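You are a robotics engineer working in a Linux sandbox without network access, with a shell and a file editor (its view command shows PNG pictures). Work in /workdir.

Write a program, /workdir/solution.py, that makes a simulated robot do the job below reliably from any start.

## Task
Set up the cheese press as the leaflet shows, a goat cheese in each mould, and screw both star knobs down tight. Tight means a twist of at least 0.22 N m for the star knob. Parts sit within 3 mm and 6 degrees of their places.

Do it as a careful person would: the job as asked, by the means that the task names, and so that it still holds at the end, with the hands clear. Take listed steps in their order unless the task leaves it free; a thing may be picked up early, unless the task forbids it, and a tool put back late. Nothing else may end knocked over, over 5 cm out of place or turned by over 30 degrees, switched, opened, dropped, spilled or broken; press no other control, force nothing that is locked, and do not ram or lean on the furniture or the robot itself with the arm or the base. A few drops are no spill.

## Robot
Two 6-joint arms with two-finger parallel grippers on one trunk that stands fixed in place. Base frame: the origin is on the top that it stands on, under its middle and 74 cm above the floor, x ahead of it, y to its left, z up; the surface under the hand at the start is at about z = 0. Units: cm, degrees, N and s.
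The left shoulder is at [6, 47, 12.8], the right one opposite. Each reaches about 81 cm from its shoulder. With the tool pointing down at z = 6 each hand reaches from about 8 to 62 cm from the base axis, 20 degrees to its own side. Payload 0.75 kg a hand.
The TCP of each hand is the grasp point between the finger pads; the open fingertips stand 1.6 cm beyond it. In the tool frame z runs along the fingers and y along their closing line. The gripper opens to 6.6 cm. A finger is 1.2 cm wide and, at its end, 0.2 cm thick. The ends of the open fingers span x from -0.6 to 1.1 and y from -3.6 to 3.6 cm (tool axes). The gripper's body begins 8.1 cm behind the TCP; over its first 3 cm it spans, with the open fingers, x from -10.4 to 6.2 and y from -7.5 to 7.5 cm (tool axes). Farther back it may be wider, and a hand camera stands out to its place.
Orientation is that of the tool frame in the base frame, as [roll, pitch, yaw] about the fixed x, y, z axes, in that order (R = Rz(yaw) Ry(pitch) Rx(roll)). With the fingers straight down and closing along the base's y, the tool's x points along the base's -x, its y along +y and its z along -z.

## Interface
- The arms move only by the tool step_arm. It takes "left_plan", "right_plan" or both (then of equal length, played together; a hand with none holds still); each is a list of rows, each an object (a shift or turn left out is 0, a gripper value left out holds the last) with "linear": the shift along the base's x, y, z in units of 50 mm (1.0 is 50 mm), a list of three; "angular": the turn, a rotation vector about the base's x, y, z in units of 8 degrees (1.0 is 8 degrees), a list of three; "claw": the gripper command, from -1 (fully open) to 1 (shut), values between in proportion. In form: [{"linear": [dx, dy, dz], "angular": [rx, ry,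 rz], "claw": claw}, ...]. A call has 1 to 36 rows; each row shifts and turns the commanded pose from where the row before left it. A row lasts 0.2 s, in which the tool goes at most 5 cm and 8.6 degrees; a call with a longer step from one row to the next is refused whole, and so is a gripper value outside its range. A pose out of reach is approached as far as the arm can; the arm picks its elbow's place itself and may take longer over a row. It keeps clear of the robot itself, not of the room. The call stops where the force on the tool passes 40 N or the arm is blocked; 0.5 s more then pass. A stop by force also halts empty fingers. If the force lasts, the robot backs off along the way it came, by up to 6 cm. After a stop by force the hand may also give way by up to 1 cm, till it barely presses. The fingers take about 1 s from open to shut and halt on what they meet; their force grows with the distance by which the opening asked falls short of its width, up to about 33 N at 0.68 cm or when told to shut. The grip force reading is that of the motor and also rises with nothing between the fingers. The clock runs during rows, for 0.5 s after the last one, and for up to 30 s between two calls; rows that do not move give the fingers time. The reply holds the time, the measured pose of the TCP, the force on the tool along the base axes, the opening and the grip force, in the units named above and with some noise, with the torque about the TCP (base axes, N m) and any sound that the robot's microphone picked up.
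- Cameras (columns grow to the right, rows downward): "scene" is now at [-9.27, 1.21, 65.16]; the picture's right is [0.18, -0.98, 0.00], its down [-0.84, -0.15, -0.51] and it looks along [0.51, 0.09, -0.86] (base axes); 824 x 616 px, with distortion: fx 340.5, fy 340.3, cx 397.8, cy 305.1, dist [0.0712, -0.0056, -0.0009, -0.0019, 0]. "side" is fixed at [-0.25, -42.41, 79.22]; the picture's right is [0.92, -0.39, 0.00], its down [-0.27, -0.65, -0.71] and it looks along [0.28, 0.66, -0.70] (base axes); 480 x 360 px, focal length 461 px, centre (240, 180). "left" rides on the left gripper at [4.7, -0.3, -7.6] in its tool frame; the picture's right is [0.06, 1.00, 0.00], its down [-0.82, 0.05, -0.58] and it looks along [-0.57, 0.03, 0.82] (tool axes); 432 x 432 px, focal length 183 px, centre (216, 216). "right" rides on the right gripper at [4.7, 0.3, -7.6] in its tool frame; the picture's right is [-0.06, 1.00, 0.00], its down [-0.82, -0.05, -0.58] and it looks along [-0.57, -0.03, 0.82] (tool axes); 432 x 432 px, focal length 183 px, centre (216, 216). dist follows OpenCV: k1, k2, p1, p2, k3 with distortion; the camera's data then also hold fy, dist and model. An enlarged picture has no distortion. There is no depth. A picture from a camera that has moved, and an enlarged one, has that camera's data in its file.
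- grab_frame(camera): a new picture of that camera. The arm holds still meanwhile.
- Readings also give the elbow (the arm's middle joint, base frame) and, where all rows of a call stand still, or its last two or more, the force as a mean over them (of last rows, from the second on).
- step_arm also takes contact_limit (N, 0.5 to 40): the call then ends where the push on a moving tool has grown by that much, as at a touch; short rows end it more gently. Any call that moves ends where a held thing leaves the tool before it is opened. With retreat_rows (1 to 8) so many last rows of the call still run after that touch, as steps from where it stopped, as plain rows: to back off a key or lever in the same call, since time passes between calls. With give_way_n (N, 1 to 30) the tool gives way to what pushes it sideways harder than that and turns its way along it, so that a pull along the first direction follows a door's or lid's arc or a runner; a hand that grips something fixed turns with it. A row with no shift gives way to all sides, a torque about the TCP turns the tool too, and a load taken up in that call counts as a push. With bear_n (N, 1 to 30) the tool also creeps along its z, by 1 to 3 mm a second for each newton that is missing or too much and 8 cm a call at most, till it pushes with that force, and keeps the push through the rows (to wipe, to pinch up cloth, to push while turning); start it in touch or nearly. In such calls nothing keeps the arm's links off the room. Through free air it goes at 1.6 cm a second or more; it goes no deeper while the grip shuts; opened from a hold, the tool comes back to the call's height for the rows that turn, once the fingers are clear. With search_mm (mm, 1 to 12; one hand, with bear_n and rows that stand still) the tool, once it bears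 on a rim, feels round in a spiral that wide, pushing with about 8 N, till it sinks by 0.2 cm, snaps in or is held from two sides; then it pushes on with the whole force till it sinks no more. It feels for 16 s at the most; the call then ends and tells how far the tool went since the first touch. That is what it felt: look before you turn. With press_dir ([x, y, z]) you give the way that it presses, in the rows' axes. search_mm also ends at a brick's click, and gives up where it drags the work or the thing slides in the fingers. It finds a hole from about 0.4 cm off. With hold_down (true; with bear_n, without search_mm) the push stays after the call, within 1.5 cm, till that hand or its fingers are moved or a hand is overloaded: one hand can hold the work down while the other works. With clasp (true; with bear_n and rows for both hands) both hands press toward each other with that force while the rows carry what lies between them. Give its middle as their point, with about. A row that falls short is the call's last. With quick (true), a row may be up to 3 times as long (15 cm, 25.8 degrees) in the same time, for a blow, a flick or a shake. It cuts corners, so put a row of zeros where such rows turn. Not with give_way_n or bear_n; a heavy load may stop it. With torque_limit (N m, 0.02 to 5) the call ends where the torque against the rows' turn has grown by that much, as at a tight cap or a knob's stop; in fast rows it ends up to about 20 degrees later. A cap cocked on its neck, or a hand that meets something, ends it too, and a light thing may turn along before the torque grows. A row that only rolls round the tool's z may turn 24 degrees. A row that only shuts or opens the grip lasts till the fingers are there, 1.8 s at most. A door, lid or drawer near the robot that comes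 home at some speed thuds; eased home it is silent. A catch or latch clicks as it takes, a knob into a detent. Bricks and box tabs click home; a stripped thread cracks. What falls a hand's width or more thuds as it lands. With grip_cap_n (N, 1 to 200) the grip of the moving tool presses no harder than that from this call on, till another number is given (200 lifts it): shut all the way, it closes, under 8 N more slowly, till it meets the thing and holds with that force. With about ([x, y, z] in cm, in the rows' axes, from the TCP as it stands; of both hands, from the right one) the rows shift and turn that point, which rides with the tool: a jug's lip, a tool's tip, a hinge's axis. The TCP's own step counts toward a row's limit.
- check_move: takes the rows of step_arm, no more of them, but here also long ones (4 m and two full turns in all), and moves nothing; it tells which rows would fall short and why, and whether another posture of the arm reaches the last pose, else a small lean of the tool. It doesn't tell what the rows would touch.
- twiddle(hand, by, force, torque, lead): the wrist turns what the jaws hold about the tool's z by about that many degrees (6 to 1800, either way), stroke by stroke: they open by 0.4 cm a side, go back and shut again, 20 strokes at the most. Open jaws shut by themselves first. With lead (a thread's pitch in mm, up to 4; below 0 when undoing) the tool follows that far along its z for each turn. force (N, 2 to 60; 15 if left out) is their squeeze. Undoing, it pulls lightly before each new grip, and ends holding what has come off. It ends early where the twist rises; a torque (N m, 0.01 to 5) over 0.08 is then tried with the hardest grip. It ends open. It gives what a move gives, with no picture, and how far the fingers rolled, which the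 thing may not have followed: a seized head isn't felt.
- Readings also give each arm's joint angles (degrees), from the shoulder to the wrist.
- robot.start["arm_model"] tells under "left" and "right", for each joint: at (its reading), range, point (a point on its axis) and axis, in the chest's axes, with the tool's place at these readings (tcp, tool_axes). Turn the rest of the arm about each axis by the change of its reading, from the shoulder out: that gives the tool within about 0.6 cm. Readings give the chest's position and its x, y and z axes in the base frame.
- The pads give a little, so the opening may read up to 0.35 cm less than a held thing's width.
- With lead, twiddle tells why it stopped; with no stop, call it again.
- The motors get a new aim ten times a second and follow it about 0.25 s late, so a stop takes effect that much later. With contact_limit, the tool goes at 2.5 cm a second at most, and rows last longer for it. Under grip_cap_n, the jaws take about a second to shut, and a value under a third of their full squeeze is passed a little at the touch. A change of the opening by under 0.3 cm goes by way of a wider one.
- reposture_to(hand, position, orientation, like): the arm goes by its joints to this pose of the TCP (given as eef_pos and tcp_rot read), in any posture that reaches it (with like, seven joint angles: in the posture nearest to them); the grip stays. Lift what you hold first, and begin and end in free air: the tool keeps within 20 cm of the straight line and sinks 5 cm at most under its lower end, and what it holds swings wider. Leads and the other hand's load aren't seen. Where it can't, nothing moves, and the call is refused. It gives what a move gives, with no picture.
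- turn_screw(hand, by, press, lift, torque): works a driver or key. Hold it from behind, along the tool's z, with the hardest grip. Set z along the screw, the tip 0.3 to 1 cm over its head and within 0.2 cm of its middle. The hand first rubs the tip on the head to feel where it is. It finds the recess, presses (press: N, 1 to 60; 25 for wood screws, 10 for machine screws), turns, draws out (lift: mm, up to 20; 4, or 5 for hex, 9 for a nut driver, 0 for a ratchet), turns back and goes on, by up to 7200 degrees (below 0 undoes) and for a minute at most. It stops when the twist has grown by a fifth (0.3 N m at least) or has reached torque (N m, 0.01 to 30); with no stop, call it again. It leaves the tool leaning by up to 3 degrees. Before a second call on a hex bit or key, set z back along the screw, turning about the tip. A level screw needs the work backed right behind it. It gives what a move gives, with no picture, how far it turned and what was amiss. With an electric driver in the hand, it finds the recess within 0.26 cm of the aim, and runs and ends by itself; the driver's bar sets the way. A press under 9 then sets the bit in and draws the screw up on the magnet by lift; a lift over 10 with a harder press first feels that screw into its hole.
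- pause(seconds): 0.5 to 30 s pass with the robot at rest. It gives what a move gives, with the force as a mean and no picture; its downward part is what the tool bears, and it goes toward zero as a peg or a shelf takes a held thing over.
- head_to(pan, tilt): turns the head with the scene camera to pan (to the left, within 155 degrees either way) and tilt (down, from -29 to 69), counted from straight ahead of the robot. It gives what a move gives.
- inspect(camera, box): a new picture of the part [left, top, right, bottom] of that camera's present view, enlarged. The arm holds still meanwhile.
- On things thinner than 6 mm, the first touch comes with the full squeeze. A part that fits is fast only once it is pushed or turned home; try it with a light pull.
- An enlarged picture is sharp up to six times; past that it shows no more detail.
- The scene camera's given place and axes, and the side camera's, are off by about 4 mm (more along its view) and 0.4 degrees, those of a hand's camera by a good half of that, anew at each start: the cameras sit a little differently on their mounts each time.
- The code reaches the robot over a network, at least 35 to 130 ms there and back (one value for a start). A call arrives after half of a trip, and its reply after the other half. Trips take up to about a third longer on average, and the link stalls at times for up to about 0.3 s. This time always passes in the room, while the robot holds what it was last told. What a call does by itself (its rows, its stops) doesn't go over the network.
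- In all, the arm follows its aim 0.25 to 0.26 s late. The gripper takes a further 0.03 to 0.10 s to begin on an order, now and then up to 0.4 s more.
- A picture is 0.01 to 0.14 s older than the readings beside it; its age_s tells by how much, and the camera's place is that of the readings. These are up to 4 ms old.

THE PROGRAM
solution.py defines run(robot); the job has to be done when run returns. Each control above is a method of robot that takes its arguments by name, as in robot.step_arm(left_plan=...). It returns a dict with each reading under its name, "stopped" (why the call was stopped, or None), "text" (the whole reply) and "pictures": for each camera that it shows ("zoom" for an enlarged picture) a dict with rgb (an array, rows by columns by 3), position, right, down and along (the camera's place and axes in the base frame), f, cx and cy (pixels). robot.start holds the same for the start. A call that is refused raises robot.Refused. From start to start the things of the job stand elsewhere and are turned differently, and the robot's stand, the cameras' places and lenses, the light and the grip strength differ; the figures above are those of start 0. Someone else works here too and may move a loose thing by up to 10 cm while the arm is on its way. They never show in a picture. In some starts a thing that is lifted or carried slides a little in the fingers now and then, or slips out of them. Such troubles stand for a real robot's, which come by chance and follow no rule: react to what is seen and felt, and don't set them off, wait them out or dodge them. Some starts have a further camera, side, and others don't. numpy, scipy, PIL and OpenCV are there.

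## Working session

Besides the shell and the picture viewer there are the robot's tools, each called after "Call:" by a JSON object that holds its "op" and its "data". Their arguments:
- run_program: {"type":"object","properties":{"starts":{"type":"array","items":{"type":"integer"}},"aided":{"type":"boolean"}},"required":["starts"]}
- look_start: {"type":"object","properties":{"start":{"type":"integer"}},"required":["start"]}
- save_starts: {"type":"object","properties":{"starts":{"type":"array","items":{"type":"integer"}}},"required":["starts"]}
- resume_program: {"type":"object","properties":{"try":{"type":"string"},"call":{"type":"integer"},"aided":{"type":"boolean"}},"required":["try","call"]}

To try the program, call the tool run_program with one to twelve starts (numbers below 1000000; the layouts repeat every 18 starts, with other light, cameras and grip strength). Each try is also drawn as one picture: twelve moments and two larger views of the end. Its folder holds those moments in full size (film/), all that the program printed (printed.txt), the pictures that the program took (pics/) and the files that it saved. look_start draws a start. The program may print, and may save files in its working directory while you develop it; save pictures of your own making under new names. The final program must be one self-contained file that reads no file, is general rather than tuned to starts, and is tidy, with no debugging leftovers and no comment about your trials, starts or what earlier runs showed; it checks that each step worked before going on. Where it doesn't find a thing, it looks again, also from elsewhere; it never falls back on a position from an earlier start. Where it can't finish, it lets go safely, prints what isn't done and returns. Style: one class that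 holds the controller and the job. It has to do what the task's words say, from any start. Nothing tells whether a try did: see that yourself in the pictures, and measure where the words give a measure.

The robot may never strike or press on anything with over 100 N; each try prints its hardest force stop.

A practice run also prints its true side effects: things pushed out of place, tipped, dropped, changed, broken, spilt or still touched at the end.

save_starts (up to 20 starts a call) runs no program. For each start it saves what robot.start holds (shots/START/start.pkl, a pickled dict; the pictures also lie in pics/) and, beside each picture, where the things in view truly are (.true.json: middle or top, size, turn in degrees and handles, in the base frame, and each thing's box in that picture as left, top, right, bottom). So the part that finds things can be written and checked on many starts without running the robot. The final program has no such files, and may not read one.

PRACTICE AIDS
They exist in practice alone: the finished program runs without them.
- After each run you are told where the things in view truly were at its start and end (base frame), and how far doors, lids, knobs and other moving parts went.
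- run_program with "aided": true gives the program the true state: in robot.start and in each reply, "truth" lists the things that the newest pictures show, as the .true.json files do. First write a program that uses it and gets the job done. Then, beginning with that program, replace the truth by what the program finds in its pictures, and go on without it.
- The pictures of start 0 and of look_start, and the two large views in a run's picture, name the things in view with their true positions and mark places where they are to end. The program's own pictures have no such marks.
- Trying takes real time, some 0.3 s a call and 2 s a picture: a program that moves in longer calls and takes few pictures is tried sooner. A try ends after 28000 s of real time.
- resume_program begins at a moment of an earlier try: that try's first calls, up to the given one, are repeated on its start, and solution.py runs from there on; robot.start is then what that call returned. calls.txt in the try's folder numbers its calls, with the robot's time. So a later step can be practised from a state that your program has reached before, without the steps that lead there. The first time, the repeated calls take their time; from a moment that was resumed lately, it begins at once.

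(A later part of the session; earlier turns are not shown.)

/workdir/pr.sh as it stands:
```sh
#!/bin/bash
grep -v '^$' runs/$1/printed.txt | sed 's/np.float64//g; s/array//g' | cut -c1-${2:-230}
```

```bash
cd /workdir && ./pr.sh 010_start3 150 | grep -v -E "lower|steer" | head -120
```

```text
   6    9 survey {} bas(17.8,4.7):0.81 pla(33.8,0.4):1.00 bar(47.1,2.0):0.99 boa(28.9,36.1):0.81 mou(18.6,26.2):0.95 mou(26.6,27.1):0.84 mou(36.7,26.2
   7   14 ======== checkpoint plate
   7   14 fetch plate [33.84  0.44] left cost 0.6 yaw -87 [ 0.17  0.   -0.98] 
  10   19 mount left [ 0.34 -0.1  -0.3   0.    0.    0.  ] 0.94
  11   19    look left [ 0.37  0.22  0.1   0.03  0.85 -0.2 ] [0.88] bas:0.87 pla:0.87 bar:1.00 boa:0.97 mou:0.94 mou:0.96 mou:0.76 che:1.00 che:0.99 c
  14   24    look left [-0.21 -0.09  0.19 -0.03 -0.07 -0.29] [0.97] bas:0.98 pla:1.00
  19   27    look left [-0.03 -0.01  0.05  0.01 -0.03  0.06] [0.97] bas:0.98 pla:1.00
  22   31    look left [ 0.04 -0.08 -0.05 -0.11 -0.02  0.14] [0.93] bas:0.92 *pla:0.98 bar:1.00 col:1.00 col:0.87 [ 0.11 -0.02  0.05]
  27   34    look left [-0.    0.02  0.02  0.15  0.22 -0.2 ] [0.98] *pla:0.97 col:1.00 col:1.00 [-0.03  0.02 -0.18]
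  35   42   gripped plate 6.14 22.6 [ 0.05 -0.02  0.11]
  38   43     in hand [ 0.03  0.03  0.01  0.26  0.01 -0.18] 0.96 316
  38   43    look left [-0.01 -0.04 -0.06 -0.   -0.43  0.16] [0.81] col:0.86
  40   47     in hand [ 0.   -0.   -0.    0.07  0.09  0.  ] 0.98 177
  40   47    look left [ 0.06 -0.01  0.09 -0.08 -0.    0.05] [0.84] bas:0.81
  46   52     in hand [ 0.   -0.   -0.01  0.02  0.03  0.02] 0.98 177
  46   52    look left [-0.02  0.09 -0.1   0.1   0.17  0.03] [0.97] bas:0.97
  48   52    head [-0.04  0.    0.04 -0.03  0.    0.17] 0.66 0.72
  61   63   entered plate 0 left 0.19
  66   67    look left [-0.07  0.03 -0.32  1.03 -0.46 -0.71] [0.82] bas:0.27 *pla:0.98 [-0.02  0.01 -0.71]
  67   68 ======== checkpoint mould
  67   68 fetch mould [36.73 26.18] left cost 0.4 yaw -30 [ 0.17  0.   -0.98] 
  70   74    look left [ 0.03 -0.06  0.18 -1.09  0.01  0.33] [0.93] bar:1.00 boa:1.00 mou:1.00 *mou:0.99 che:0.96 spr:0.79 kno:0.96 kno:0.84 [-0.06  0
  73   75    look left [ 0.07 -0.04 -0.02  0.02  0.14  0.04] [0.88] bar:0.85 boa:1.00 mou:1.00 *mou:0.82 che:0.99 spr:0.85 kno:0.95 kno:0.77 [ 0.04 -0
  80   83   gripped mould 5.09 12.7 [ 0.03 -0.03  0.02]
  83   84     in hand [-0.1   0.03 -0.04 -0.02 -0.44  0.  ] 0.83 211
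  83   84    look left [ 0.02  0.    0.   -0.06 -0.06  0.01] [0.88] bar:0.94 boa:1.00 mou:1.00 che:0.99 spr:0.78 kno:0.95 kno:0.72
  85   90     in hand [ 0.01  0.   -0.03 -0.08 -0.01  0.01] 0.77 104
  85   90    look left [-0.24  0.   -0.32  0.87 -0.39 -0.23] [0.77] bas:0.39 pla:0.96 col:0.91
  89   92     in hand [-0.01 -0.    0.02  0.05 -0.07 -0.  ] 0.84 171
  89   92    look left [ 0.07  0.05  0.07 -0.43  0.26  0.12] [0.78] bas:0.46 pla:0.95 col:0.96
  97   99   entered mould 0 left -0.08
 102  102    look left [ 0.06 -0.01  0.07 -0.1   0.13  0.17] [0.76] bas:0.42 pla:0.92 *mou:0.75 col:0.64 col:0.88 [0.04 0.02 0.  ]
 103  104 ======== checkpoint mould
 103  104 fetch mould [26.67 27.17] left cost 0.0 yaw -30 [ 0.  0. -1.] 
 106  110    look left [ 0.01  0.06 -0.01 -0.21  0.03  0.03] [0.91] bas:0.99 pla:0.58 bar:0.86 boa:1.00 mou:0.94 *mou:0.98 che:1.00 che:0.99 che:0.97 
 109  112    look left [-0.04 -0.02 -0.03  0.04 -0.22  0.01] [0.88] bas:0.83 bar:0.98 boa:0.97 mou:0.87 *mou:0.79 che:0.99 che:0.91 spr:0.89 spr:0.96 
 120  124   gripped mould 5.12 11.7 [ 0.06  0.02 -0.02]
 123  125     in hand [-0.21  0.05 -0.18 -0.09 -0.4  -0.  ] 0.81 211
 123  125    look left [ 0.02  0.05  0.05 -0.1   0.15  0.04] [0.82] bas:0.86 bar:0.97 boa:0.86 mou:0.87 che:0.99 che:0.90 spr:0.85 spr:0.92 kno:0.77 k
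 125  131     in hand [ 0.25  0.01  0.89  0.41  4.36 -0.  ] 0.53 111
 125  131    look left [ 0.04 -0.12 -0.07  0.58 -0.25 -0.18] [0.82] bas:0.50 pla:1.00 mou:0.87
 130  134     in hand [-0.23 -0.02  0.21  0.68 -2.79 -0.02] 0.52 223
 130  134    look left [-0.   -0.01  0.1  -0.08  0.21  0.06] [0.84] bas:0.62 pla:0.99 mou:0.55 col:1.00
 138  141   entered mould 0 left -0.13
 143  145    look left [ 0.03 -0.07 -0.03  0.56  0.12 -0.  ] [0.82] bas:0.51 pla:0.99 *mou:0.79 mou:0.80 col:0.33 [-0.05  0.08  0.  ]
 144  146 ======== checkpoint mould
 144  146 fetch mould [18.61 26.24] left cost 0.0 yaw -30 [ 0.  0. -1.] 
 147  152    look left [-0.05  0.17 -0.03 -1.27  0.02  0.14] [0.92] bas:0.98 bar:1.00 boa:1.00 *mou:0.99 che:0.99 che:0.97 fol:1.00 fol:0.94 spr:0.85 
 152  156    look left [-0.04 -0.04 -0.01  0.11 -0.05  0.06] [0.84] bas:0.93 bar:0.95 boa:0.80 *mou:0.81 che:0.98 spr:0.85 spr:0.75 kno:0.73 kno:0.62 
 160  164   gripped mould 5.12 11.0 [ 0.01  0.04 -0.14]
 163  165     in hand [-0.07  0.03  0.1  -0.15 -0.38 -0.  ] 0.69 219
 163  165    look left [-0.02  0.04  0.01 -0.04  0.03 -0.01] [0.89] bas:0.93 bar:0.96 boa:0.89 che:0.99 spr:0.94 spr:0.89 kno:0.76 kno:0.77 col:0.98 c
 165  172     in hand [ 0.03  0.   -0.19  0.07  0.09  0.  ] 0.8 107
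 165  172    look left [ 0.12  0.03 -0.01 -0.14 -0.29 -0.33] [0.8] bas:0.76 pla:0.86 mou:0.93 mou:0.88 spr:1.00 kno:0.81 col:0.92 col:1.00
 170  174     in hand [-0.01 -0.    0.01 -0.08 -0.19 -0.  ] 0.8 200
 170  174    look left [ 0.04  0.01  0.07 -0.1   0.22  0.07] [0.79] bas:0.74 pla:0.88 mou:0.96 mou:0.81 spr:1.00 kno:0.82 col:0.94 col:0.97
 180  184   entered mould 0 left -0.10
 185  187    look left [ 0.01 -0.22  0.03  1.22  0.04  0.1 ] [0.68] bas:0.69 pla:0.97 *mou:0.80 mou:0.80 mou:0.74 spr:1.00 kno:0.85 col:0.29 col:1.00 
 186  189 ======== checkpoint cheese
 186  189 fetch cheese [36.94 36.15] left cost 2.6 yaw -15 [ 0.17  0.   -0.98] 
 189  195    look left [-0.03  0.15 -0.11 -0.37 -0.33  0.04] [0.85] boa:1.00 *che:0.99 che:1.00 fol:0.86 fol:0.92 kno:0.67 [-0.04 -0.07  0.  ]
 193  198    look left [-0.06  0.04  0.02 -0.15 -0.08 -0.14] [0.88] boa:1.00 *che:0.91 che:1.00 fol:1.00 fol:0.92 kno:0.27 [-0.02 -0.02  0.  ]
 198  204   gripped cheese 4.16 4.7 [-0.07  0.03 -0.11]
 201  205     in hand [-0.11  0.04 -0.17 -0.29  0.61  0.02] 0.81 129
 201  205    look left [ 0.02 -0.02  0.05  0.    0.    0.03] [0.87] boa:1.00 che:0.86 fol:0.93 fol:0.96 kno:0.48
 203  211     in hand [ 0.01 -0.   -0.05 -0.11 -0.08  0.01] 0.93 63
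 203  211    look left [-0.1  -0.19 -0.01  0.66 -0.16 -0.08] [0.82] bas:0.85 pla:0.94 mou:0.88 mou:1.00 col:1.00
 207  213     in hand [ 0.    0.    0.01  0.11  0.36 -0.01] 0.95 129
 207  213    look left [ 0.03 -0.04  0.03  0.09  0.03  0.01] [0.92] bas:0.69 pla:0.92 bar:0.85 mou:0.81 mou:0.92 col:1.00
 217  222   entered cheese 0 left 0.00
 221  226   seated cheese left 0.08
 226  230    look left [ 0.14 -0.03  0.33 -0.44  0.78  0.22] [0.83] bas:0.92 pla:0.94 bar:1.00 mou:0.80 mou:0.87 *che:0.79 col:0.97 col:0.92 [0.02 0.1
 227  232 ======== checkpoint cheese
 227  232 fetch cheese [28.84 36.08] left cost 2.2 yaw -30 [ 0.  0. -1.] 
 231  240    look left [-0.07  0.26 -0.45  0.03 -0.78 -0.01] [0.86] bar:0.98 boa:1.00 *che:0.92 che:0.98 fol:0.89 fol:0.97 spr:1.00 kno:0.74 [0.04 0.0
 234  241    look left [ 0.03  0.03 -0.02 -0.1   0.11 -0.02] [0.79] bar:0.47 boa:1.00 *che:0.93 che:0.94 fol:0.89 fol:1.00 spr:0.87 kno:0.68 [-0. -0. 
 241  249   gripped cheese 4.16 3.3 [-0.01 -0.   -0.04]
 244  250     in hand [-0.09  0.05 -0.08 -0.21  0.49  0.  ] 0.91 134
 244  250    look left [-0.01  0.    0.05  0.24  0.02 -0.05] [0.69] bar:0.13 boa:1.00 che:0.95 fol:0.91 fol:0.94 kno:0.75 col:0.07
 246  256     in hand [ 0.01  0.    0.03 -0.13  0.49  0.  ] 0.91 65
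 246  256    look left [ 0.05 -0.19  0.27 -0.43  0.6   0.12] [0.84] bas:0.72 pla:0.92 bar:0.88 mou:0.89 mou:1.00 mou:0.81 col:1.00 col:0.92
 250  258     in hand [-0.    0.    0.    0.03 -0.04 -0.  ] 0.89 133
 250  258    look left [-0.03 -0.01  0.01  0.05 -0.05 -0.16] [0.86] bas:0.91 pla:0.97 bar:1.00 mou:0.82 mou:0.98 mou:0.62 col:0.91 col:0.96
 260  267   entered cheese 0 left -0.09
 264  271   seated cheese left 0.13
 269  275    look left [-0.03  0.    0.02  0.08 -0.1   0.04] [0.89] bas:0.98 pla:0.98 bar:1.00 mou:0.89 mou:0.89 mou:0.89 che:0.96 *che:0.63 kno:0.77 
 270  277 ======== checkpoint cheese
 270  277 fetch cheese [20.85 36.1 ] left cost 2.2 yaw -30 [ 0.  0. -1.] 
 274  284    look left [ 0.04  0.21 -0.33 -0.08 -0.1   0.12] [0.84] bar:0.97 boa:1.00 *che:0.93 fol:0.93 fol:0.76 spr:0.90 spr:0.92 kno:0.94 kno:0.73 
 277  286    look left [-0.06  0.02 -0.03 -0.04  0.06 -0.11] [0.67] bar:0.56 boa:1.00 *che:0.96 fol:0.92 fol:0.73 spr:0.86 spr:0.68 kno:0.46 kno:0.67 
 283  294   gripped cheese 4.19 2.8 [-0.05  0.02 -0.08]
 286  295     in hand [ 0.01  0.03  0.02  0.04  0.93 -0.  ] 0.9 139
 286  295    look left [ 0.04 -0.    0.06 -0.16  0.05  0.11] [0.62] bar:0.46 boa:1.00 fol:0.89 fol:0.74 spr:0.82 spr:0.73 kno:0.74 col:0.13
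 288  300     in hand [ 0.01  0.    0.02  0.04  0.29 -0.  ] 0.9 68
 288  300    look left [-0.07 -0.1   0.16 -0.23 -0.04  0.11] [0.71] bas:0.69 pla:0.81 bar:0.93 mou:0.98 mou:0.88 mou:1.00 spr:0.96 kno:0.90 col:1.00 c
 293  303     in hand [-0.01 -0.    0.   -0.05 -0.18  0.  ] 0.91 140
 293  303    look left [-0.01 -0.03  0.02 -0.01 -0.    0.03] [0.79] bas:0.71 pla:1.00 bar:0.94 mou:0.86 mou:0.84 mou:1.00 spr:1.00 spr:0.98 kno:0.86 c
 303  313   entered cheese 0 left 0.06
 309  318   seated cheese left 0.11
 314  322    look left [-0.    0.08  0.03  0.18 -0.   -0.06] [0.8] bas:0.82 pla:0.92 bar:0.97 mou:0.86 mou:0.93 mou:0.81 che:1.00 che:0.76 *che:0.46 s
END 315 323.4 
```

```bash
cd /workdir && ./pr.sh 010_start13 130 | grep -v -E "lower|steer|look|in hand"
```

```text
   6    6 survey {} bas(17.4,5.7):0.75 pla(30.8,-4.6):0.99 bar(46.6,4.6):1.00 boa(29.2,36.5):0.92 mou(14.1,27.6):0.96 mou(23.2,26.
   7   11 ======== checkpoint plate
   7   11 fetch plate [30.8  -4.59] right cost 0.5 yaw 97 [ 0.17  0.   -0.98] 
  10   16 mount right [-0.3  -0.    0.07  0.    0.    0.  ] 0.9
  45   45   gripped plate 6.14 22.3 [-0.02 -0.03 -0.  ]
  56   55    head [ 0.01  0.02  0.07  0.09  0.   -0.16] 0.7 0.76
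  68   65   entered plate 0 left 0.02
  74   70 ======== checkpoint mould
  74   70 fetch mould [35.12 25.3 ] left cost 0.0 yaw -30 [ 0.  0. -1.] 
  78   81 mount left [ 0.28 -0.02 -0.28  0.    0.    0.  ] 0.98
  98   98   gripped mould 5.12 12.5 [-0.04  0.01 -0.08]
 119  115   entered mould 0 left -0.02
 125  120 ======== checkpoint mould
 125  120 fetch mould [23.29 26.52] left cost 0.0 yaw -75 [ 0.  0. -1.] 
 138  135   gripped mould 4.97 12.5 [-0.03 -0.08 -0.08]
 157  152   entered mould 0 left 0.04
 163  157 ======== checkpoint mould
 163  157 fetch mould [14.06 27.73] left cost 0.7 yaw -30 [ 0.17  0.   -0.98] 
 184  178   gripped mould 5.12 11.7 [-0.07  0.04  0.01]
 208  201   entered mould 0 left 0.08
 214  205 ======== checkpoint cheese
 214  205 fetch cheese [21.34 36.8 ] left cost 2.2 yaw -30 [ 0.  0. -1.] 
 231  224   gripped cheese 4.19 3.6 [ 0.04 -0.05  0.04]
 255  245   entered cheese 0 left -0.06
 259  248   seated cheese left -0.09
 265  254 ======== checkpoint cheese
 265  254 fetch cheese [37.3  36.36] left cost 2.2 yaw -15 [ 0.  0. -1.] 
 281  271   gripped cheese 4.13 4.7 [0.02 0.05 0.11]
 284  272 MISHAP there is no room to set the cheese down
 291  279 survey {} bas(17.4,5.7):0.76 pla(17.4,5.6):0.51 bar(46.6,4.7):0.99 boa(29.2,36.6):0.94 mou(17.0,-1.0):0.97 mou(17.3,5.6)
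 292  281 ======== checkpoint cheese
 308  300   entered cheese 0 left 0.06
 314  304 ======== checkpoint cheese
 314  304 fetch cheese [29.31 36.65] left cost 2.2 yaw -30 [ 0.  0. -1.] 
 328  321   gripped cheese 4.19 3.8 [-0.04  0.03  0.07]
 331  322 MISHAP there is no room to set the cheese down
 338  329 survey {} bas(17.4,5.7):0.75 pla(17.3,5.6):0.42 bar(46.6,4.8):0.99 boa(29.2,36.6):0.99 mou(17.0,-1.0):0.97 mou(17.3,5.6)
 339  332 ======== checkpoint cheese
 354  348   entered cheese 0 left 0.14
END 359 351.2 
```

```bash
cd /workdir && ls && wc -l src/* && cat src/c_job.py
```

```text
build.py
dbg.py
kin.py
ld.py
meas.pkl
meas.py
mont.py
ov.py
p_fric.py
p_fric2.py
pics
pnp.pkl
pnp.py
pr.sh
runs
shots
solution.py
src
start0
sub.py
t1.py
t10.py
t11.py
t12.pkl
t12.py
t13.py
t14.pkl
t14.py
t15.py
t16.py
t17.py
t18.py
t19.py
t2.py
t20.py
t21.py
t3.pkl
t3.py
t4.py
t5.py
t6.py
t7.py
t8.pkl
t8.py
t9.py
vis0.py
  109 src/a2_find.py
  389 src/a_vision.py
  189 src/b_arm.py
  547 src/c_job.py
   94 src/z_dev.py
 1328 total


# ---------------------------------------------------------------- the job

PARK = {'left': (30, 49, 28), 'right': (32, -40, 28)}
OVERVIEWS = {'left': [(28, 26, 25), (24, 36, 24), (34, 22, 24)], 'right': [(27, -10, 25), (22, -16, 25), (32, -16, 24)]}
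WANTED = dict(base=1, plate=1, bar=1, board=1, mould=3, cheese=3, follower=3, spring=2, knob=2, collar=4)
SQUEEZE = dict(plate=25, mould=14, cheese=3.5, follower=20, bar=33, collar=20, spring=14, knob=20)
LONG = ('plate', 'bar')
THREAD, TIGHT = 1.25, 0.3


class Mishap(Exception):
    """A step didn't go as planned."""


def new_slot(kind, on, x, z, mouth, drop=0.1):
    """A place for a part: at x and z on another one. It is entered at the height mouth, and let go at drop."""
    return Record(kind=kind, on=on, T=pose((x, 0, z)), mouth=mouth, drop=drop, part=None, rehearsal=None)


def new_slots():
    """The leaflet's steps in their order."""
    base = new_slot('base', None, 0, 0, 0)
    plate = new_slot('plate', base, 0, BASE_TOP, 0.45)
    moulds = [new_slot('mould', plate, k * POCKET_X, 0.5, 0.6) for k in (1, 0, -1)]
    slots = [base, plate] + moulds
    slots += [new_slot('cheese', mould, 0, 0.3, 5.3, 2.65) for mould in moulds]
    slots += [new_slot('follower', mould, 0, 4.1, 1.5, 0.2) for mould in moulds]
    z = BASE_TOP + 0.5 + 4.1 + 4.0
    for kind, thickness in (('bar', 1.6), ('collar', 0.8), ('spring', 3.6), ('collar', 0.8), ('knob', 0)):
        slots += [new_slot(kind, base, k * ROD_X, z, ROD_TOP - z) for k in ((0,) if kind == 'bar' else (1, -1))]
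        z += thickness
    return slots


def seat_of(slot):
    return slot.T if slot.on is None else upright(slot.on.part.T, slot.on.part.T[:3, 3]) @ slot.T


def gape_for(kind):
    return min(GRIPS[kind][0] + (0.9 if kind == 'bar' else 1.4), OPEN)


def rise_for(kind):
    """How far above its grip the hand is when the fingertips are just clear of the part."""
    return SHAPES[kind][0].z1 + 0.7 - GRIPS[kind][1] if kind == 'plate' else height(kind) + 0.7 - GRIPS[kind][1]


def facing_down(place, yaw):
    return pose(place, (0, 0, yaw)) @ pose(turn=(0, 180, 0))


class CheesePress:
    """Moves the arms, keeps track of the parts and builds the press."""

    def __init__(self, robot):
        self.robot = robot
        self.arms = [new_arm(name, robot.start['arm_model'][name], robot.start['chest position']) for name in PARK]
        self.slots = new_slots()
        self.parts = []
        self.fixtures = [new_part('turret', pose((*arm.shoulder[:2], 0))) for arm in self.arms] + [new_part('trunk', pose())]
        self.head_error = np.eye(4)
        self.note(robot.start)

    # ------------------------------------------------------------ moving

    def note(self, reply):
        """Takes over the readings of a reply."""
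        for arm in self.arms:
            tool = pose(reply[arm.name + '_eef_pos'])
            tool[:3, :3] = Rotation.from_euler('xyz', reply[arm.name + '_tcp_rot'], degrees=True).as_matrix()
            rough = np.array(reply[arm.name + '_joint angles'])[JOINTS]
            fine = joints_for(arm, tool, rough, as_read=True)
            arm.q = rough if fine is None else fine
            arm.opening = reply[arm.name + '_opening']
            if arm.held:
                arm.held.T = true_pose(arm) @ inv(arm.grip)
        return reply

    def step(self, arm, rows, **options):
        reply = self.note(self.robot.step_arm(**{arm.name + '_plan': rows}, **options))
        if reply['stopped']:
            arm.lead = np.zeros(6)
            raise Mishap(f'the {arm.name} arm was stopped: {reply["stopped"]}')
        return reply

    def play(self, arm, path, touching=False):
        """Leads the arm through these joint readings; the commands run ahead by the joints' friction and sag."""
        half, sag = play_of(arm, arm.q)
        q, lead = arm.q, arm.lead
        last, rows = chain(arm, q + lead + sag)[0], []
        for target in path:
            half, sag = play_of(arm, target)
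            q, lead = target, np.clip(np.clip(lead, -half, half) + (target - q) * half / 0.04, -half, half)
            aim = chain(arm, q + lead + sag)[0]
            way = gap(last, aim)
            n = int(max(norm(way[:3]) / 3.5, norm(way[3:]) / 8)) + 1
            rows += [{'linear': (way[:3] / 5 / n).tolist(), 'angular': (way[3:] / 8 / n).tolist()}] * n
            last = aim
        q0, lead0 = arm.q, arm.lead  # DBG
        for k in range(0, len(rows), 36):
            self.step(arm, rows[k:k + 36])
        self.record(arm, q0, lead0, q, lead, len(rows), touching)  # DBG
        arm.lead = q + lead - arm.q
        if not touching:
            arm.lead = np.clip(arm.lead, -half, half)

    def line(self, arm, goal):
        """The joint readings along the straight way to a pose."""
        start, path = true_pose(arm), [arm.q]
        way = gap(start, goal)
        n = int(max(norm(way[:3]) / 1.2, norm(way[3:]) / 6)) + 1
        for k in range(1, n + 1):
            path.append(joints_for(arm, moved(start, way * k / n), path[-1]))
            if path[-1] is None:
                raise Mishap(f'the {arm.name} arm is at the end of its reach')
        return path[1:]

    def steer(self, arm, goal, within=0.15):
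        """Goes straight to a pose, and corrects till the fingertips and what they hold are that near their places."""
        points = np.array([(0, y * arm.opening / 2, TIP) for y in (-1, 1)])
        if arm.held:
            points = put(inv(arm.grip), np.c_[SHAPES[arm.held.kind][0].rim, 0 * SHAPES[arm.held.kind][0].rim[:, 0]])
        for k in range(8):
            miss = np.linalg.norm((put(goal, points) - put(true_pose(arm), points)) * (1, 1, 0.5), axis=1).max()
            if miss < within * (1 + 0.1 * k):
                break
            self.play(arm, self.line(arm, goal))
        self.log('    steer', k, 'miss %.2f' % miss)  # DBG

    def lower(self, arm, goal, pace):
        """Lowers the hand in short steps to a pose. It gives the height that is left where something holds it up."""
        left = true_pose(arm)[2, 3] - goal[2, 3]
        for z in np.linspace(left, 0, int(abs(left) / pace) + 2)[1:]:
            for touching in (True, False):
                self.play(arm, self.line(arm, shifted(goal, (0, 0, z))), touching)
                left = true_pose(arm)[2, 3] - goal[2, 3]
                self.log('      lower %.2f' % z, gap(shifted(goal, (0, 0, z)), true_pose(arm)), self.robot.last[arm.name + '_contact_force'])  # DBG
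                if left - z < 0.15:
                    break
                arm.lead = np.clip(arm.lead, -play_of(arm, arm.q)[0], play_of(arm, arm.q)[0])
            else:
                break
        return left

    def rise(self, arm, by):
        self.play(arm, self.line(arm, shifted(true_pose(arm), (0, 0, by))))

    def standing(self):
        return [p for p in self.parts if p.state != 'held']

    def obstacles(self, but=None):
        return [p for p in self.standing() + self.fixtures if p is not but]

    def route(self, arm, start, end):
        """Joint readings that lead from start to end over all that lies between; None if the arm can't rise so far."""
        bulk = hand_points(arm.opening)
        if arm.held:
            bulk = np.vstack([bulk, put(inv(arm.grip), part_points(arm.held.kind))])
        postures = np.linspace(start, end, int((np.abs(end - start) / (3, 3, 3, 6, 6, 7)).max()) + 3)
        tools = [true_pose(arm, q) for q in postures]
        need = np.pad(lifts(np.array([put(T, bulk) for T in tools]), self.obstacles(), 1.5), 1)
        heights = arch(np.max([need[:-2], need[1:-1], need[2:]], 0))
        up, down = (np.linspace(0, h, int(h / 1.5) + 2)[1:] if h else [] for h in heights[[0, -1]])
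        stops = [(0, h) for h in up] + list(enumerate(heights)) + [(-1, heights[-1] - h) for h in [0, *down]]
        path = []
        for k, h in stops:
            path.append(joints_for(arm, shifted(tools[k], (0, 0, h)), postures[k]) if h else postures[k])
            if path[-1] is None:
                return None
        return path

    def travel(self, arm, goal):
        """Takes the hand through free air to a pose."""
        end = joints_for(arm, goal, posture_for(arm, goal))
        if end is None:
            raise Mishap(f'the {arm.name} arm is at the end of its reach')
        path = self.route(arm, arm.q, end)
        ends = [(true_pose(arm), arm.q), (goal, end)]
        for far, angle, (T, q) in itertools.product((7, 14), range(0, 360, 45), ends):
            if path:
                break
            via = joints_for(arm, shifted(T, put(pose(turn=(0, 0, angle)), (far, 0, 0))), q)
            legs = via is not None and (self.route(arm, arm.q, via), self.route(arm, via, end))
            path = legs and all(legs) and legs[0] + legs[1]
            self.log('    via', far, angle, bool(path))  # DBG
        if not path:
            raise Mishap(f'no way is free for the {arm.name} arm')
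        self.play(arm, path)

    def park(self, arm):
        if norm(true_pose(arm)[:3, 3] - PARK[arm.name]) > 4:
            self.travel(arm, facing_down(PARK[arm.name], 0))

    def set_gape(self, arm, opening):
        self.step(arm, [{'claw': 1 - 2 * opening / OPEN}])

    # ------------------------------------------------------------ seeing

    def picture(self, camera, middle, size):
        box = [round(float(m + side * s / 2)) for side in (-1, 1) for m, s in zip(middle, size)]
        return new_view(self.robot.inspect(camera=camera, box=box)['pictures']['zoom'])

    def scene_views(self, aims, zoom):
        whole = new_view(self.robot.grab_frame(camera='scene')['pictures']['scene'])
        size = np.array(whole.free.shape[::-1])
        half = size / zoom / 2
        views = [self.picture('scene', np.clip(project(whole, aim), half, size - half), 2 * half) for aim in aims]
        for view in views:
            view.T = self.head_error @ view.T
        return views

    def missing(self):
        return {kind: n - sum(p.kind == kind for p in self.parts) for kind, n in WANTED.items()}

    def survey(self):
        """Finds all the parts with the head's camera."""
        for arm in self.arms:
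            self.park(arm)
        self.note(self.robot.head_to(pan=12, tilt=56))
        views = self.scene_views([(30, 31, 3), (30, -3, 3)], 2.9)
        before = views[0].T
        if not self.parts:
            self.parts = find_parts(views, WANTED, [], 0.45)

        def fit_all(camera, reaches):
            standing = self.standing()
            fit(views, [(p, on_table(p.kind, 0.5 * (p.state == 'loose'))) for p in standing], self.parts, camera, reaches)
        known = self.slots[0].part is not None
        fit_all([0.3 * known, 0.3 * known, 0.6, 0.4, 0.4, 0.3 * known], (7, 5, 4, 3, 2))
        self.parts = [p for p in self.parts if p.state != 'loose' or p.score > 0.65]
        self.parts += find_parts(views, self.missing(), self.parts)
        fit_all([0.1 * known, 0.1 * known, 0.3, 0.2, 0.2, 0.1 * known], (3, 2))
        self.head_error = views[0].T @ inv(before) @ self.head_error
        self.log('survey', {k: n for k, n in self.missing().items() if n}, ' '.join('%s(%.1f,%.1f):%.2f' % (p.kind[:3], *p.T[:2, 3], p.score) for p in self.parts))  # DBG
        self.draw(views, self.parts)  # DBG
        if not known:
            base, = (p for p in self.parts if p.kind == 'base')
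            base.T = upright(pose(turn=(0, 0, wrap(yaw_of(base.T) + 90, 180) - 90)), base.T[:3, 3])
            base.state, self.slots[0].part = 'anchor', base
            edge = max(put(p.T, part_points(p.kind))[:, 0].max() for p in self.parts)
            self.fixtures.append(new_part('leaflet', pose((edge + 1.3, 0, 0))))

    def look_from_head(self, arm):
        """Corrects the hand's pose by how the head's camera shows the long part that it holds over the press."""
        part, base = arm.held, self.slots[0].part
        views = self.scene_views([(part.T[:3, 3] + base.T[:3, 3]) / 2], 3.6)
        press = [(p, np.zeros(6)) for p in self.parts if p.state in ('anchor', 'set')]
        fit(views, press, self.parts, camera=[0.15, 0.15, 0.1, 0.1, 0.1, 0.15], reaches=(5, 3, 2))
        before = part.T
        fit(views, [(part, np.array([0.06, 0.2, 0.06, 0.15, 0.05, 0.2]))], self.parts, reaches=(6, 4, 3, 2))
        self.log('   head', gap(before, part.T), round(base.score, 2), round(part.score, 2))  # DBG
        self.draw(views, self.parts)  # DBG
        if base.score < 0.3:
            raise Mishap('the base is not where it was')
        if part.score > 0.4:
            arm.local = gap(model_pose(arm, arm.q, arm.errors), part.T @ arm.grip)

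    def hand_views(self, arm, aim=None):
        """The hand camera's whole picture and an enlarged part around the aim, with the tool's frame as their world."""
        views = [self.picture(arm.name, (216, 216), (432, 432))]
        if arm.mount is None:
            arm.mount = inv(chain(arm, arm.q)[0]) @ views[0].T
        views[0].T = arm.mount
        if aim is not None:
            middle = np.clip(project(views[0], put(inv(true_pose(arm)), aim)), 80, 352)
            views.append(self.picture(arm.name, middle, (160, 160)))
            views[1].T = arm.mount
        return views

    def calibrate(self, arm):
        """Learns from the open fingers where the camera sits, and from the parts below where the hand is."""
        self.set_gape(arm, OPEN)
        for place in OVERVIEWS[arm.name]:
            self.travel(arm, facing_down(place, -40 if arm.name == 'left' else 50))
            view, = self.hand_views(arm)
            fingers = new_part('fingers', pose(turn=(90, 0, 0)))
            view.T = inv(search(view, [fingers], [], (0.8, 0.6, 0.8, 0, 0, 0), np.zeros(3), 3000)[0]) @ view.T
            fit([view], [(fingers, np.zeros(6))], camera=[0.2, 0.2, 0.2, 0, 0, 0])
            self.log('mount', arm.name, gap(arm.mount, view.T), round(fingers.score, 2))  # DBG
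            if fingers.score > 0.6:
                arm.mount = view.T
                self.look(arm)
                arm.calibrated = True
                return
        raise Mishap(f'the {arm.name} camera does not show the fingers clearly')

    def look_in_hand(self, arm, views):
        """Corrects the held part's place in the fingers, and marks what it covers in the views."""
        part = new_part(arm.held.kind, inv(arm.grip))
        part.T = search(views[0], [part], [part], (0.7, 0, 0.7, 0, 8, 0), np.array([PAD_X, 0, 1]), 1500)[0] @ part.T
        fit(views, [(part, np.array([0.2, 0.05, 0.2, 0.7, 3, 0.5]))], [part])
        self.log('    in hand', gap(inv(arm.grip), part.T), round(part.score, 2), round(part.shown))  # DBG
        self.draw(views, [part])  # DBG
        if part.score > 0.5:
            arm.grip = inv(part.T)
        for view in views:
            mask_part(view, new_part(part.kind, inv(arm.grip)))

    def place_camera(self, views, expected, marks, wide):
        """Fits the views' camera to the parts that they show; gives the share of the outlines that was found."""
        view = views[0]
        view.T = expected
        reach = (0, 0, 0, 8, 8, 8) if wide else (0.9, 0.9, 0.6, 0, 0, 0)
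        view.T = inv(search(view, marks, marks, reach, view.T[:3, 3], 4000 if wide else 800)[0]) @ view.T
        fixed = [(p, np.zeros(6)) for p in marks]
        if wide:
            fit([view], fixed, marks, camera=[1, 1, 1, 2, 2, 2], reaches=(7, 5, 4))
        fit([view], fixed, marks, camera=[0.4, 0.4, 0.4, 0.7, 0.7, 0.7], reaches=(5, 4, 3))
        for other in views:
            other.T = view.T
        return sum(p.score * p.shown for p in marks) / max(sum(p.shown for p in marks), 12)

    def look(self, arm, focus=None, aim=None):
        """Looks with the hand's camera: corrects the hand's pose, the held part's and those of the parts near by."""
        views = self.hand_views(arm, aim)
        for view in views:
            mask_hand(view, arm.opening)
        if arm.held:
            self.look_in_hand(arm, views)
        tool = true_pose(arm)
        views[0].T = tool @ arm.mount
        marks = [p for p in self.standing() if len(outline(views[0], p).P) > 5]
        trials = []
        for wide in (False, True)[not arm.calibrated:]:
            trials.append((self.place_camera(views, tool @ arm.mount, marks, wide), views[0].T))
            if trials[-1][0] > 0.5:
                break
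        quality, camera = max(trials, key=lambda trial: trial[0])
        for view in views:
            view.T = camera
        before = [p.T for p in marks]
        if focus and focus.state == 'loose':
            settle_on(views[0], focus, marks, 1.0, 4)
        spreads = {'loose': 0.12, 'set': 0.03, 'anchor': 0}
        fit(views, [(p, on_table(p.kind, 0.3 if p is focus else spreads[p.state])) for p in marks], marks,
            camera=[0.2, 0.2, 0.2, 0.4, 0.4, 0.4], reaches=(4, 3, 2))
        seen = views[0].T @ inv(arm.mount)
        self.log('   look', arm.name, gap(tool, seen), [round(t[0], 2) for t in trials], ' '.join('%s%s:%.2f' % ('*' * (p is focus), p.kind[:3], p.score) for p in marks if p.shown > 10), *[gap(T, p.T)[[0, 1, 5]] for p, T in zip(marks, before) if p is focus])  # DBG
        self.draw(views, marks)  # DBG
        for part, T in zip(marks, before):
            if quality < 0.3 or part.score < 0.5 or (part is not focus and norm((T - tool)[:2, 3]) > 15):
                part.T = T
        if quality < 0.3:
            raise Mishap(f'the {arm.name} camera does not show the parts as expected')
        learn(arm, arm.q, seen)
        if arm.held:
            arm.held.T = seen @ inv(arm.grip)

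    # ------------------------------------------------------------ choosing a grip

    def stance(self, arm, kind, T, grip, rises, but=None):
        """The cost and the pose of the best way to face a part at T with this grip; the hand must also reach above it."""
        facings = [T @ pose(turn=(0, 0, a)) for a in range(0, 360, SYMMETRY.get(kind, 15))]
        tools = [F @ grip for F in facings]
        stretch = np.array([norm(put(tool, arm.wrist) + (0, 0, rises[-1]) - arm.shoulder) for tool in tools])
        roll = np.array([posture_for(arm, tool)[5] for tool in tools])
        costs = (np.maximum(stretch - 52, 0) / 4) ** 2 + (roll / 110) ** 4 + 99 * (stretch > 60)
        if costs.min() < 99:
            hand = hand_points(gape_for(kind))
            near = [p for p in self.obstacles(but) if beside(p, T[:3, 3])[0].min() < 22]
            room = clearances(np.array([put(tool, hand) for tool in tools]) + (0, 0, rises[0]), near)
            costs += (np.maximum(2 - room, 0) ** 2).sum(0) + 99 * (room.min(0) < 0.28)
        for k in np.argsort(costs):
            goals = [shifted(tools[k], (0, 0, z)) for z in rises]
            if costs[k] < 99 and all(joints_for(arm, goal, posture_for(arm, goal)) is not None for goal in goals):
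                return costs[k], facings[k]
        return np.inf, None

    def choose(self, parts, slot, arms):
        """The easiest way to bring one of the parts to the slot: cost, arm, part, its facing and the grip."""
        leans = {'knob': (0,) if slot.on else (0, 10, 20), 'bar': (0, 8, 16, 24, 32)}.get(slot.kind, (0, 10, 20, 30, -15))
        ways = [(np.inf,)]
        for arm, lean, side in itertools.product(arms, leans, (0, -5, 5, -9, 9) if slot.kind == 'bar' else (0,)):
            grip = grip_of(slot.kind, -lean, side)
            cost = self.stance(arm, slot.kind, seat_of(slot), grip, (slot.drop, slot.mouth + 3.5))[0]
            cost += (lean / 15) ** 2 + (side / 10) ** 2
            for part in parts:
                if cost < min(way[0] for way in ways):
                    more, facing = self.stance(arm, part.kind, part.T, grip, (0, rise_for(part.kind) + 3), part)
                    ways.append((cost + more, arm, part, facing, grip))
        return min(ways, key=lambda way: way[0])

    def free_spot(self, kind):
        """A slot on the bare table where both hands have room."""
        spots = np.insert(TABLE[::6, ::6].reshape(-1, 2), 2, 0, axis=1)
        room = np.min([beside(p, spots)[0].min(0) for p in self.obstacles()], 0)
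        far = np.max([np.linalg.norm((spots - arm.shoulder)[:, :2], axis=1) for arm in self.arms], 0)
        costs = np.maximum(6 - room, 0) + 0.3 * np.maximum(far, 53) + 99 * (room < 2.6)
        costs += np.maximum(15 - np.linalg.norm(spots, axis=1), 0)
        best = np.argsort(costs)[:20]
        for k, arm in itertools.product(best, self.arms):
            costs[k] += self.stance(arm, kind, pose(spots[k]), grip_of(kind, 0), (0, 5))[0]
        slot = new_slot(kind, None, 0, 0, 0, 0.03)
        slot.T = pose(spots[best[costs[best].argmin()]])
        return slot

    # ------------------------------------------------------------ handling

    def forget(self, part):
        self.parts = [p for p in self.parts if p is not part]

    def pick(self, arm, part, grip):
        kind, rise, expected = part.kind, rise_for(part.kind), part.T[:3, 3]
        self.travel(arm, shifted(part.T @ grip, (0, 0, rise + 3)))
        self.set_gape(arm, gape_for(kind))
        for z, aim in ((rise + 3, None), (rise, expected + (0, 0, height(kind) / 2))):
            self.steer(arm, shifted(part.T @ grip, (0, 0, z)), 0.7 if aim is None else 0.2)
            self.look(arm, part, aim)
            if part.score < (0.75 if kind in LONG else 0.55) or norm(part.T[:3, 3] - expected) > 0.9:
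                self.forget(part)
                raise Mishap(f'the {kind} is not where it was')
        self.steer(arm, shifted(part.T @ grip, (0, 0, rise)), 0.07)
        if self.lower(arm, part.T @ grip, 0.6) > 0.25:
            raise Mishap(f'the fingers did not get down beside the {kind}')
        self.steer(arm, part.T @ grip, 0.1)
        off = put(inv(part.T @ grip), true_pose(arm)[:3, 3])
        reply = self.step(arm, [{'claw': 1}] + [{}] * 3, grip_cap_n=SQUEEZE[kind])
        self.log('  gripped', kind, arm.opening, reply[arm.name + '_finger_force'], off)  # DBG
        if not -0.6 < arm.opening - GRIPS[kind][0] < 0.25:
            raise Mishap(f'the fingers did not close on the {kind}')
        arm.held, arm.grip, part.state = part, grip @ pose(off * (1, 0, 1)), 'held'
        self.rise(arm, 2.5)
        self.look(arm, aim=part.T[:3, 3] + (0, 0, height(kind) / 2))

    def facing_for(self, arm, slot, grip):
        """How a part that is held with this grip is best turned in the slot."""
        facing = self.stance(arm, slot.kind, seat_of(slot), grip, (slot.drop, slot.mouth + 3.5))[1]
        if facing is None:
            raise Mishap(f'there is no room to set the {slot.kind} down')
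        return inv(seat_of(slot)) @ facing

    def rehearse(self, arm, slot, grip):
        """Takes the empty hand to where it will hold a part that hides the press, and notes how it lies there."""
        turn = self.facing_for(arm, slot, grip)
        for z in (3, 1.2):
            goal = shifted(seat_of(slot) @ turn @ grip, (0, 0, slot.mouth + z))
            self.travel(arm, goal) if z == 3 else self.steer(arm, goal)
            self.look(arm, aim=put(seat_of(slot) @ turn, (ROD_X, 0, slot.mouth)))
        slot.rehearsal = arm, arm.q, true_pose(arm)

    def put_down(self, arm, slot):
        """Brings the held part over the slot and lowers it in."""
        kind, turn = slot.kind, self.facing_for(arm, slot, arm.grip)

        def hand_at(z, miss=(0, 0, 0)):
            return seat_of(slot) @ turn @ pose((*miss[:2], z), (0, 0, miss[2])) @ arm.grip
        self.travel(arm, hand_at(slot.mouth + 3.5))
        if slot.rehearsal and slot.rehearsal[0] is arm:
            learn(*slot.rehearsal)
        self.look(arm)
        depth = max(slot.mouth - (0.3 if kind == 'knob' else 0.7), slot.drop)
        for k, miss in enumerate([(0, 0, 0), (0, 0, 0), (0.12, 0, 0), (-0.12, 0, 0), (0, 0.1, 0), (0, -0.1, 0)]):
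            if k < 2 and kind in LONG:
                self.steer(arm, hand_at(slot.mouth + 1.2), 0.12)
                self.look(arm)
                self.look_from_head(arm)
            elif k < 2:
                self.steer(arm, hand_at(slot.mouth + 3.2), 0.12)
                self.look(arm, aim=put(seat_of(slot), (0, 0, slot.mouth + 1.5)))
            self.steer(arm, hand_at(slot.mouth + 0.35, miss), 0.05)
            left = self.lower(arm, hand_at(depth, miss), 0.25)
            self.log('  entered' if left < 0.2 else '  BLOCKED', kind, k, 'left %.2f' % left)  # DBG
            if left < 0.2:
                break
        else:
            raise Mishap(f'the {kind} did not go into its place')
        if kind != 'knob' and depth > slot.drop:
            left = self.lower(arm, hand_at(slot.drop, miss), 0.5)
            self.log('  seated', kind, 'left %.2f' % left)  # DBG
            if left > 0.35:
                raise Mishap(f'the {kind} is stuck on its way down')

    def release(self, arm):
        part = arm.held
        self.play(arm, [arm.q])
        self.set_gape(arm, gape_for(part.kind))
        arm.held, part.state = None, 'loose'
        return part

    def fetch(self, slot):
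        """Picks up a part for the slot. It gives the arm, and where that is to take it: the slot or a place for the other arm."""
        parts = [p for p in self.parts if p.kind == slot.kind and p.state == 'loose']
        way = self.choose(parts, slot, self.arms)
        if way[0] > 5 and slot.kind not in LONG:
            spot = self.free_spot(slot.kind)
            first = self.choose(parts, spot, self.arms)
            if max(first[0], self.choose([new_part(slot.kind, spot.T)], slot, self.arms)[0]) + 2 < way[0]:
                way, slot = first, spot
        if way[0] == np.inf:
            raise Mishap(f'no {slot.kind} can be reached')
        _, arm, part, part.T, grip = way
        self.log('fetch', part.kind, part.T[:2, 3], arm.name, 'cost %.1f' % way[0], 'yaw %.0f' % yaw_of(part.T), grip[:3, 2], '' if slot.on else slot.T[:2, 3])  # DBG
        for other in self.arms:
            if other is not arm:
                self.park(other)
        if not arm.calibrated:
            self.calibrate(arm)
        if slot.kind in LONG and not (slot.rehearsal and slot.rehearsal[0] is arm):
            self.rehearse(arm, slot, grip)
        self.pick(arm, part, grip)
        return arm, slot

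    def fill(self, slot):
        arm = next((arm for arm in self.arms if arm.held), None)
        if arm is None:
            arm, slot = self.fetch(slot)
        elif self.stance(arm, slot.kind, seat_of(slot), arm.grip, (slot.drop, slot.mouth + 3.5))[0] > 10:
            slot = self.free_spot(slot.kind)
        self.put_down(arm, slot)
        part = self.release(arm)
        part.T = upright(part.T, seat_of(slot)[:3, 3])
        part.state, slot.part = 'set' if slot.on else 'loose', part
        self.rise(arm, rise_for(part.kind) + slot.mouth * (slot.mouth > 1) + 1)
        self.look(arm, part, part.T[:3, 3] + (0, 0, height(part.kind)))

    def recover(self):
        """Gets the hands clear after a mishap, and takes stock."""
        for arm in self.arms:
            self.note(self.robot.pause(seconds=0.5))
            if arm.held and arm.opening < GRIPS[arm.held.kind][0] - 0.8:
                self.forget(arm.held)
                arm.held = None
            if not arm.held and arm.opening < OPEN - 0.5:
                self.set_gape(arm, min(arm.opening + 1, OPEN))
        self.survey()

    def work(self):
        if not self.parts:  # DBG
            self.survey()
        for slot in self.slots:
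            for _ in range(4):
                if slot.part or slot.kind == 'knob':
                    break
                try:
                    self.checkpoint(slot.kind)  # DBG
                    self.fill(slot)
                except Mishap as mishap:
                    self.log('MISHAP', mishap)  # DBG
                    self.recover()
            else:
                return


def run(robot):
    CheesePress(robot).work()
```

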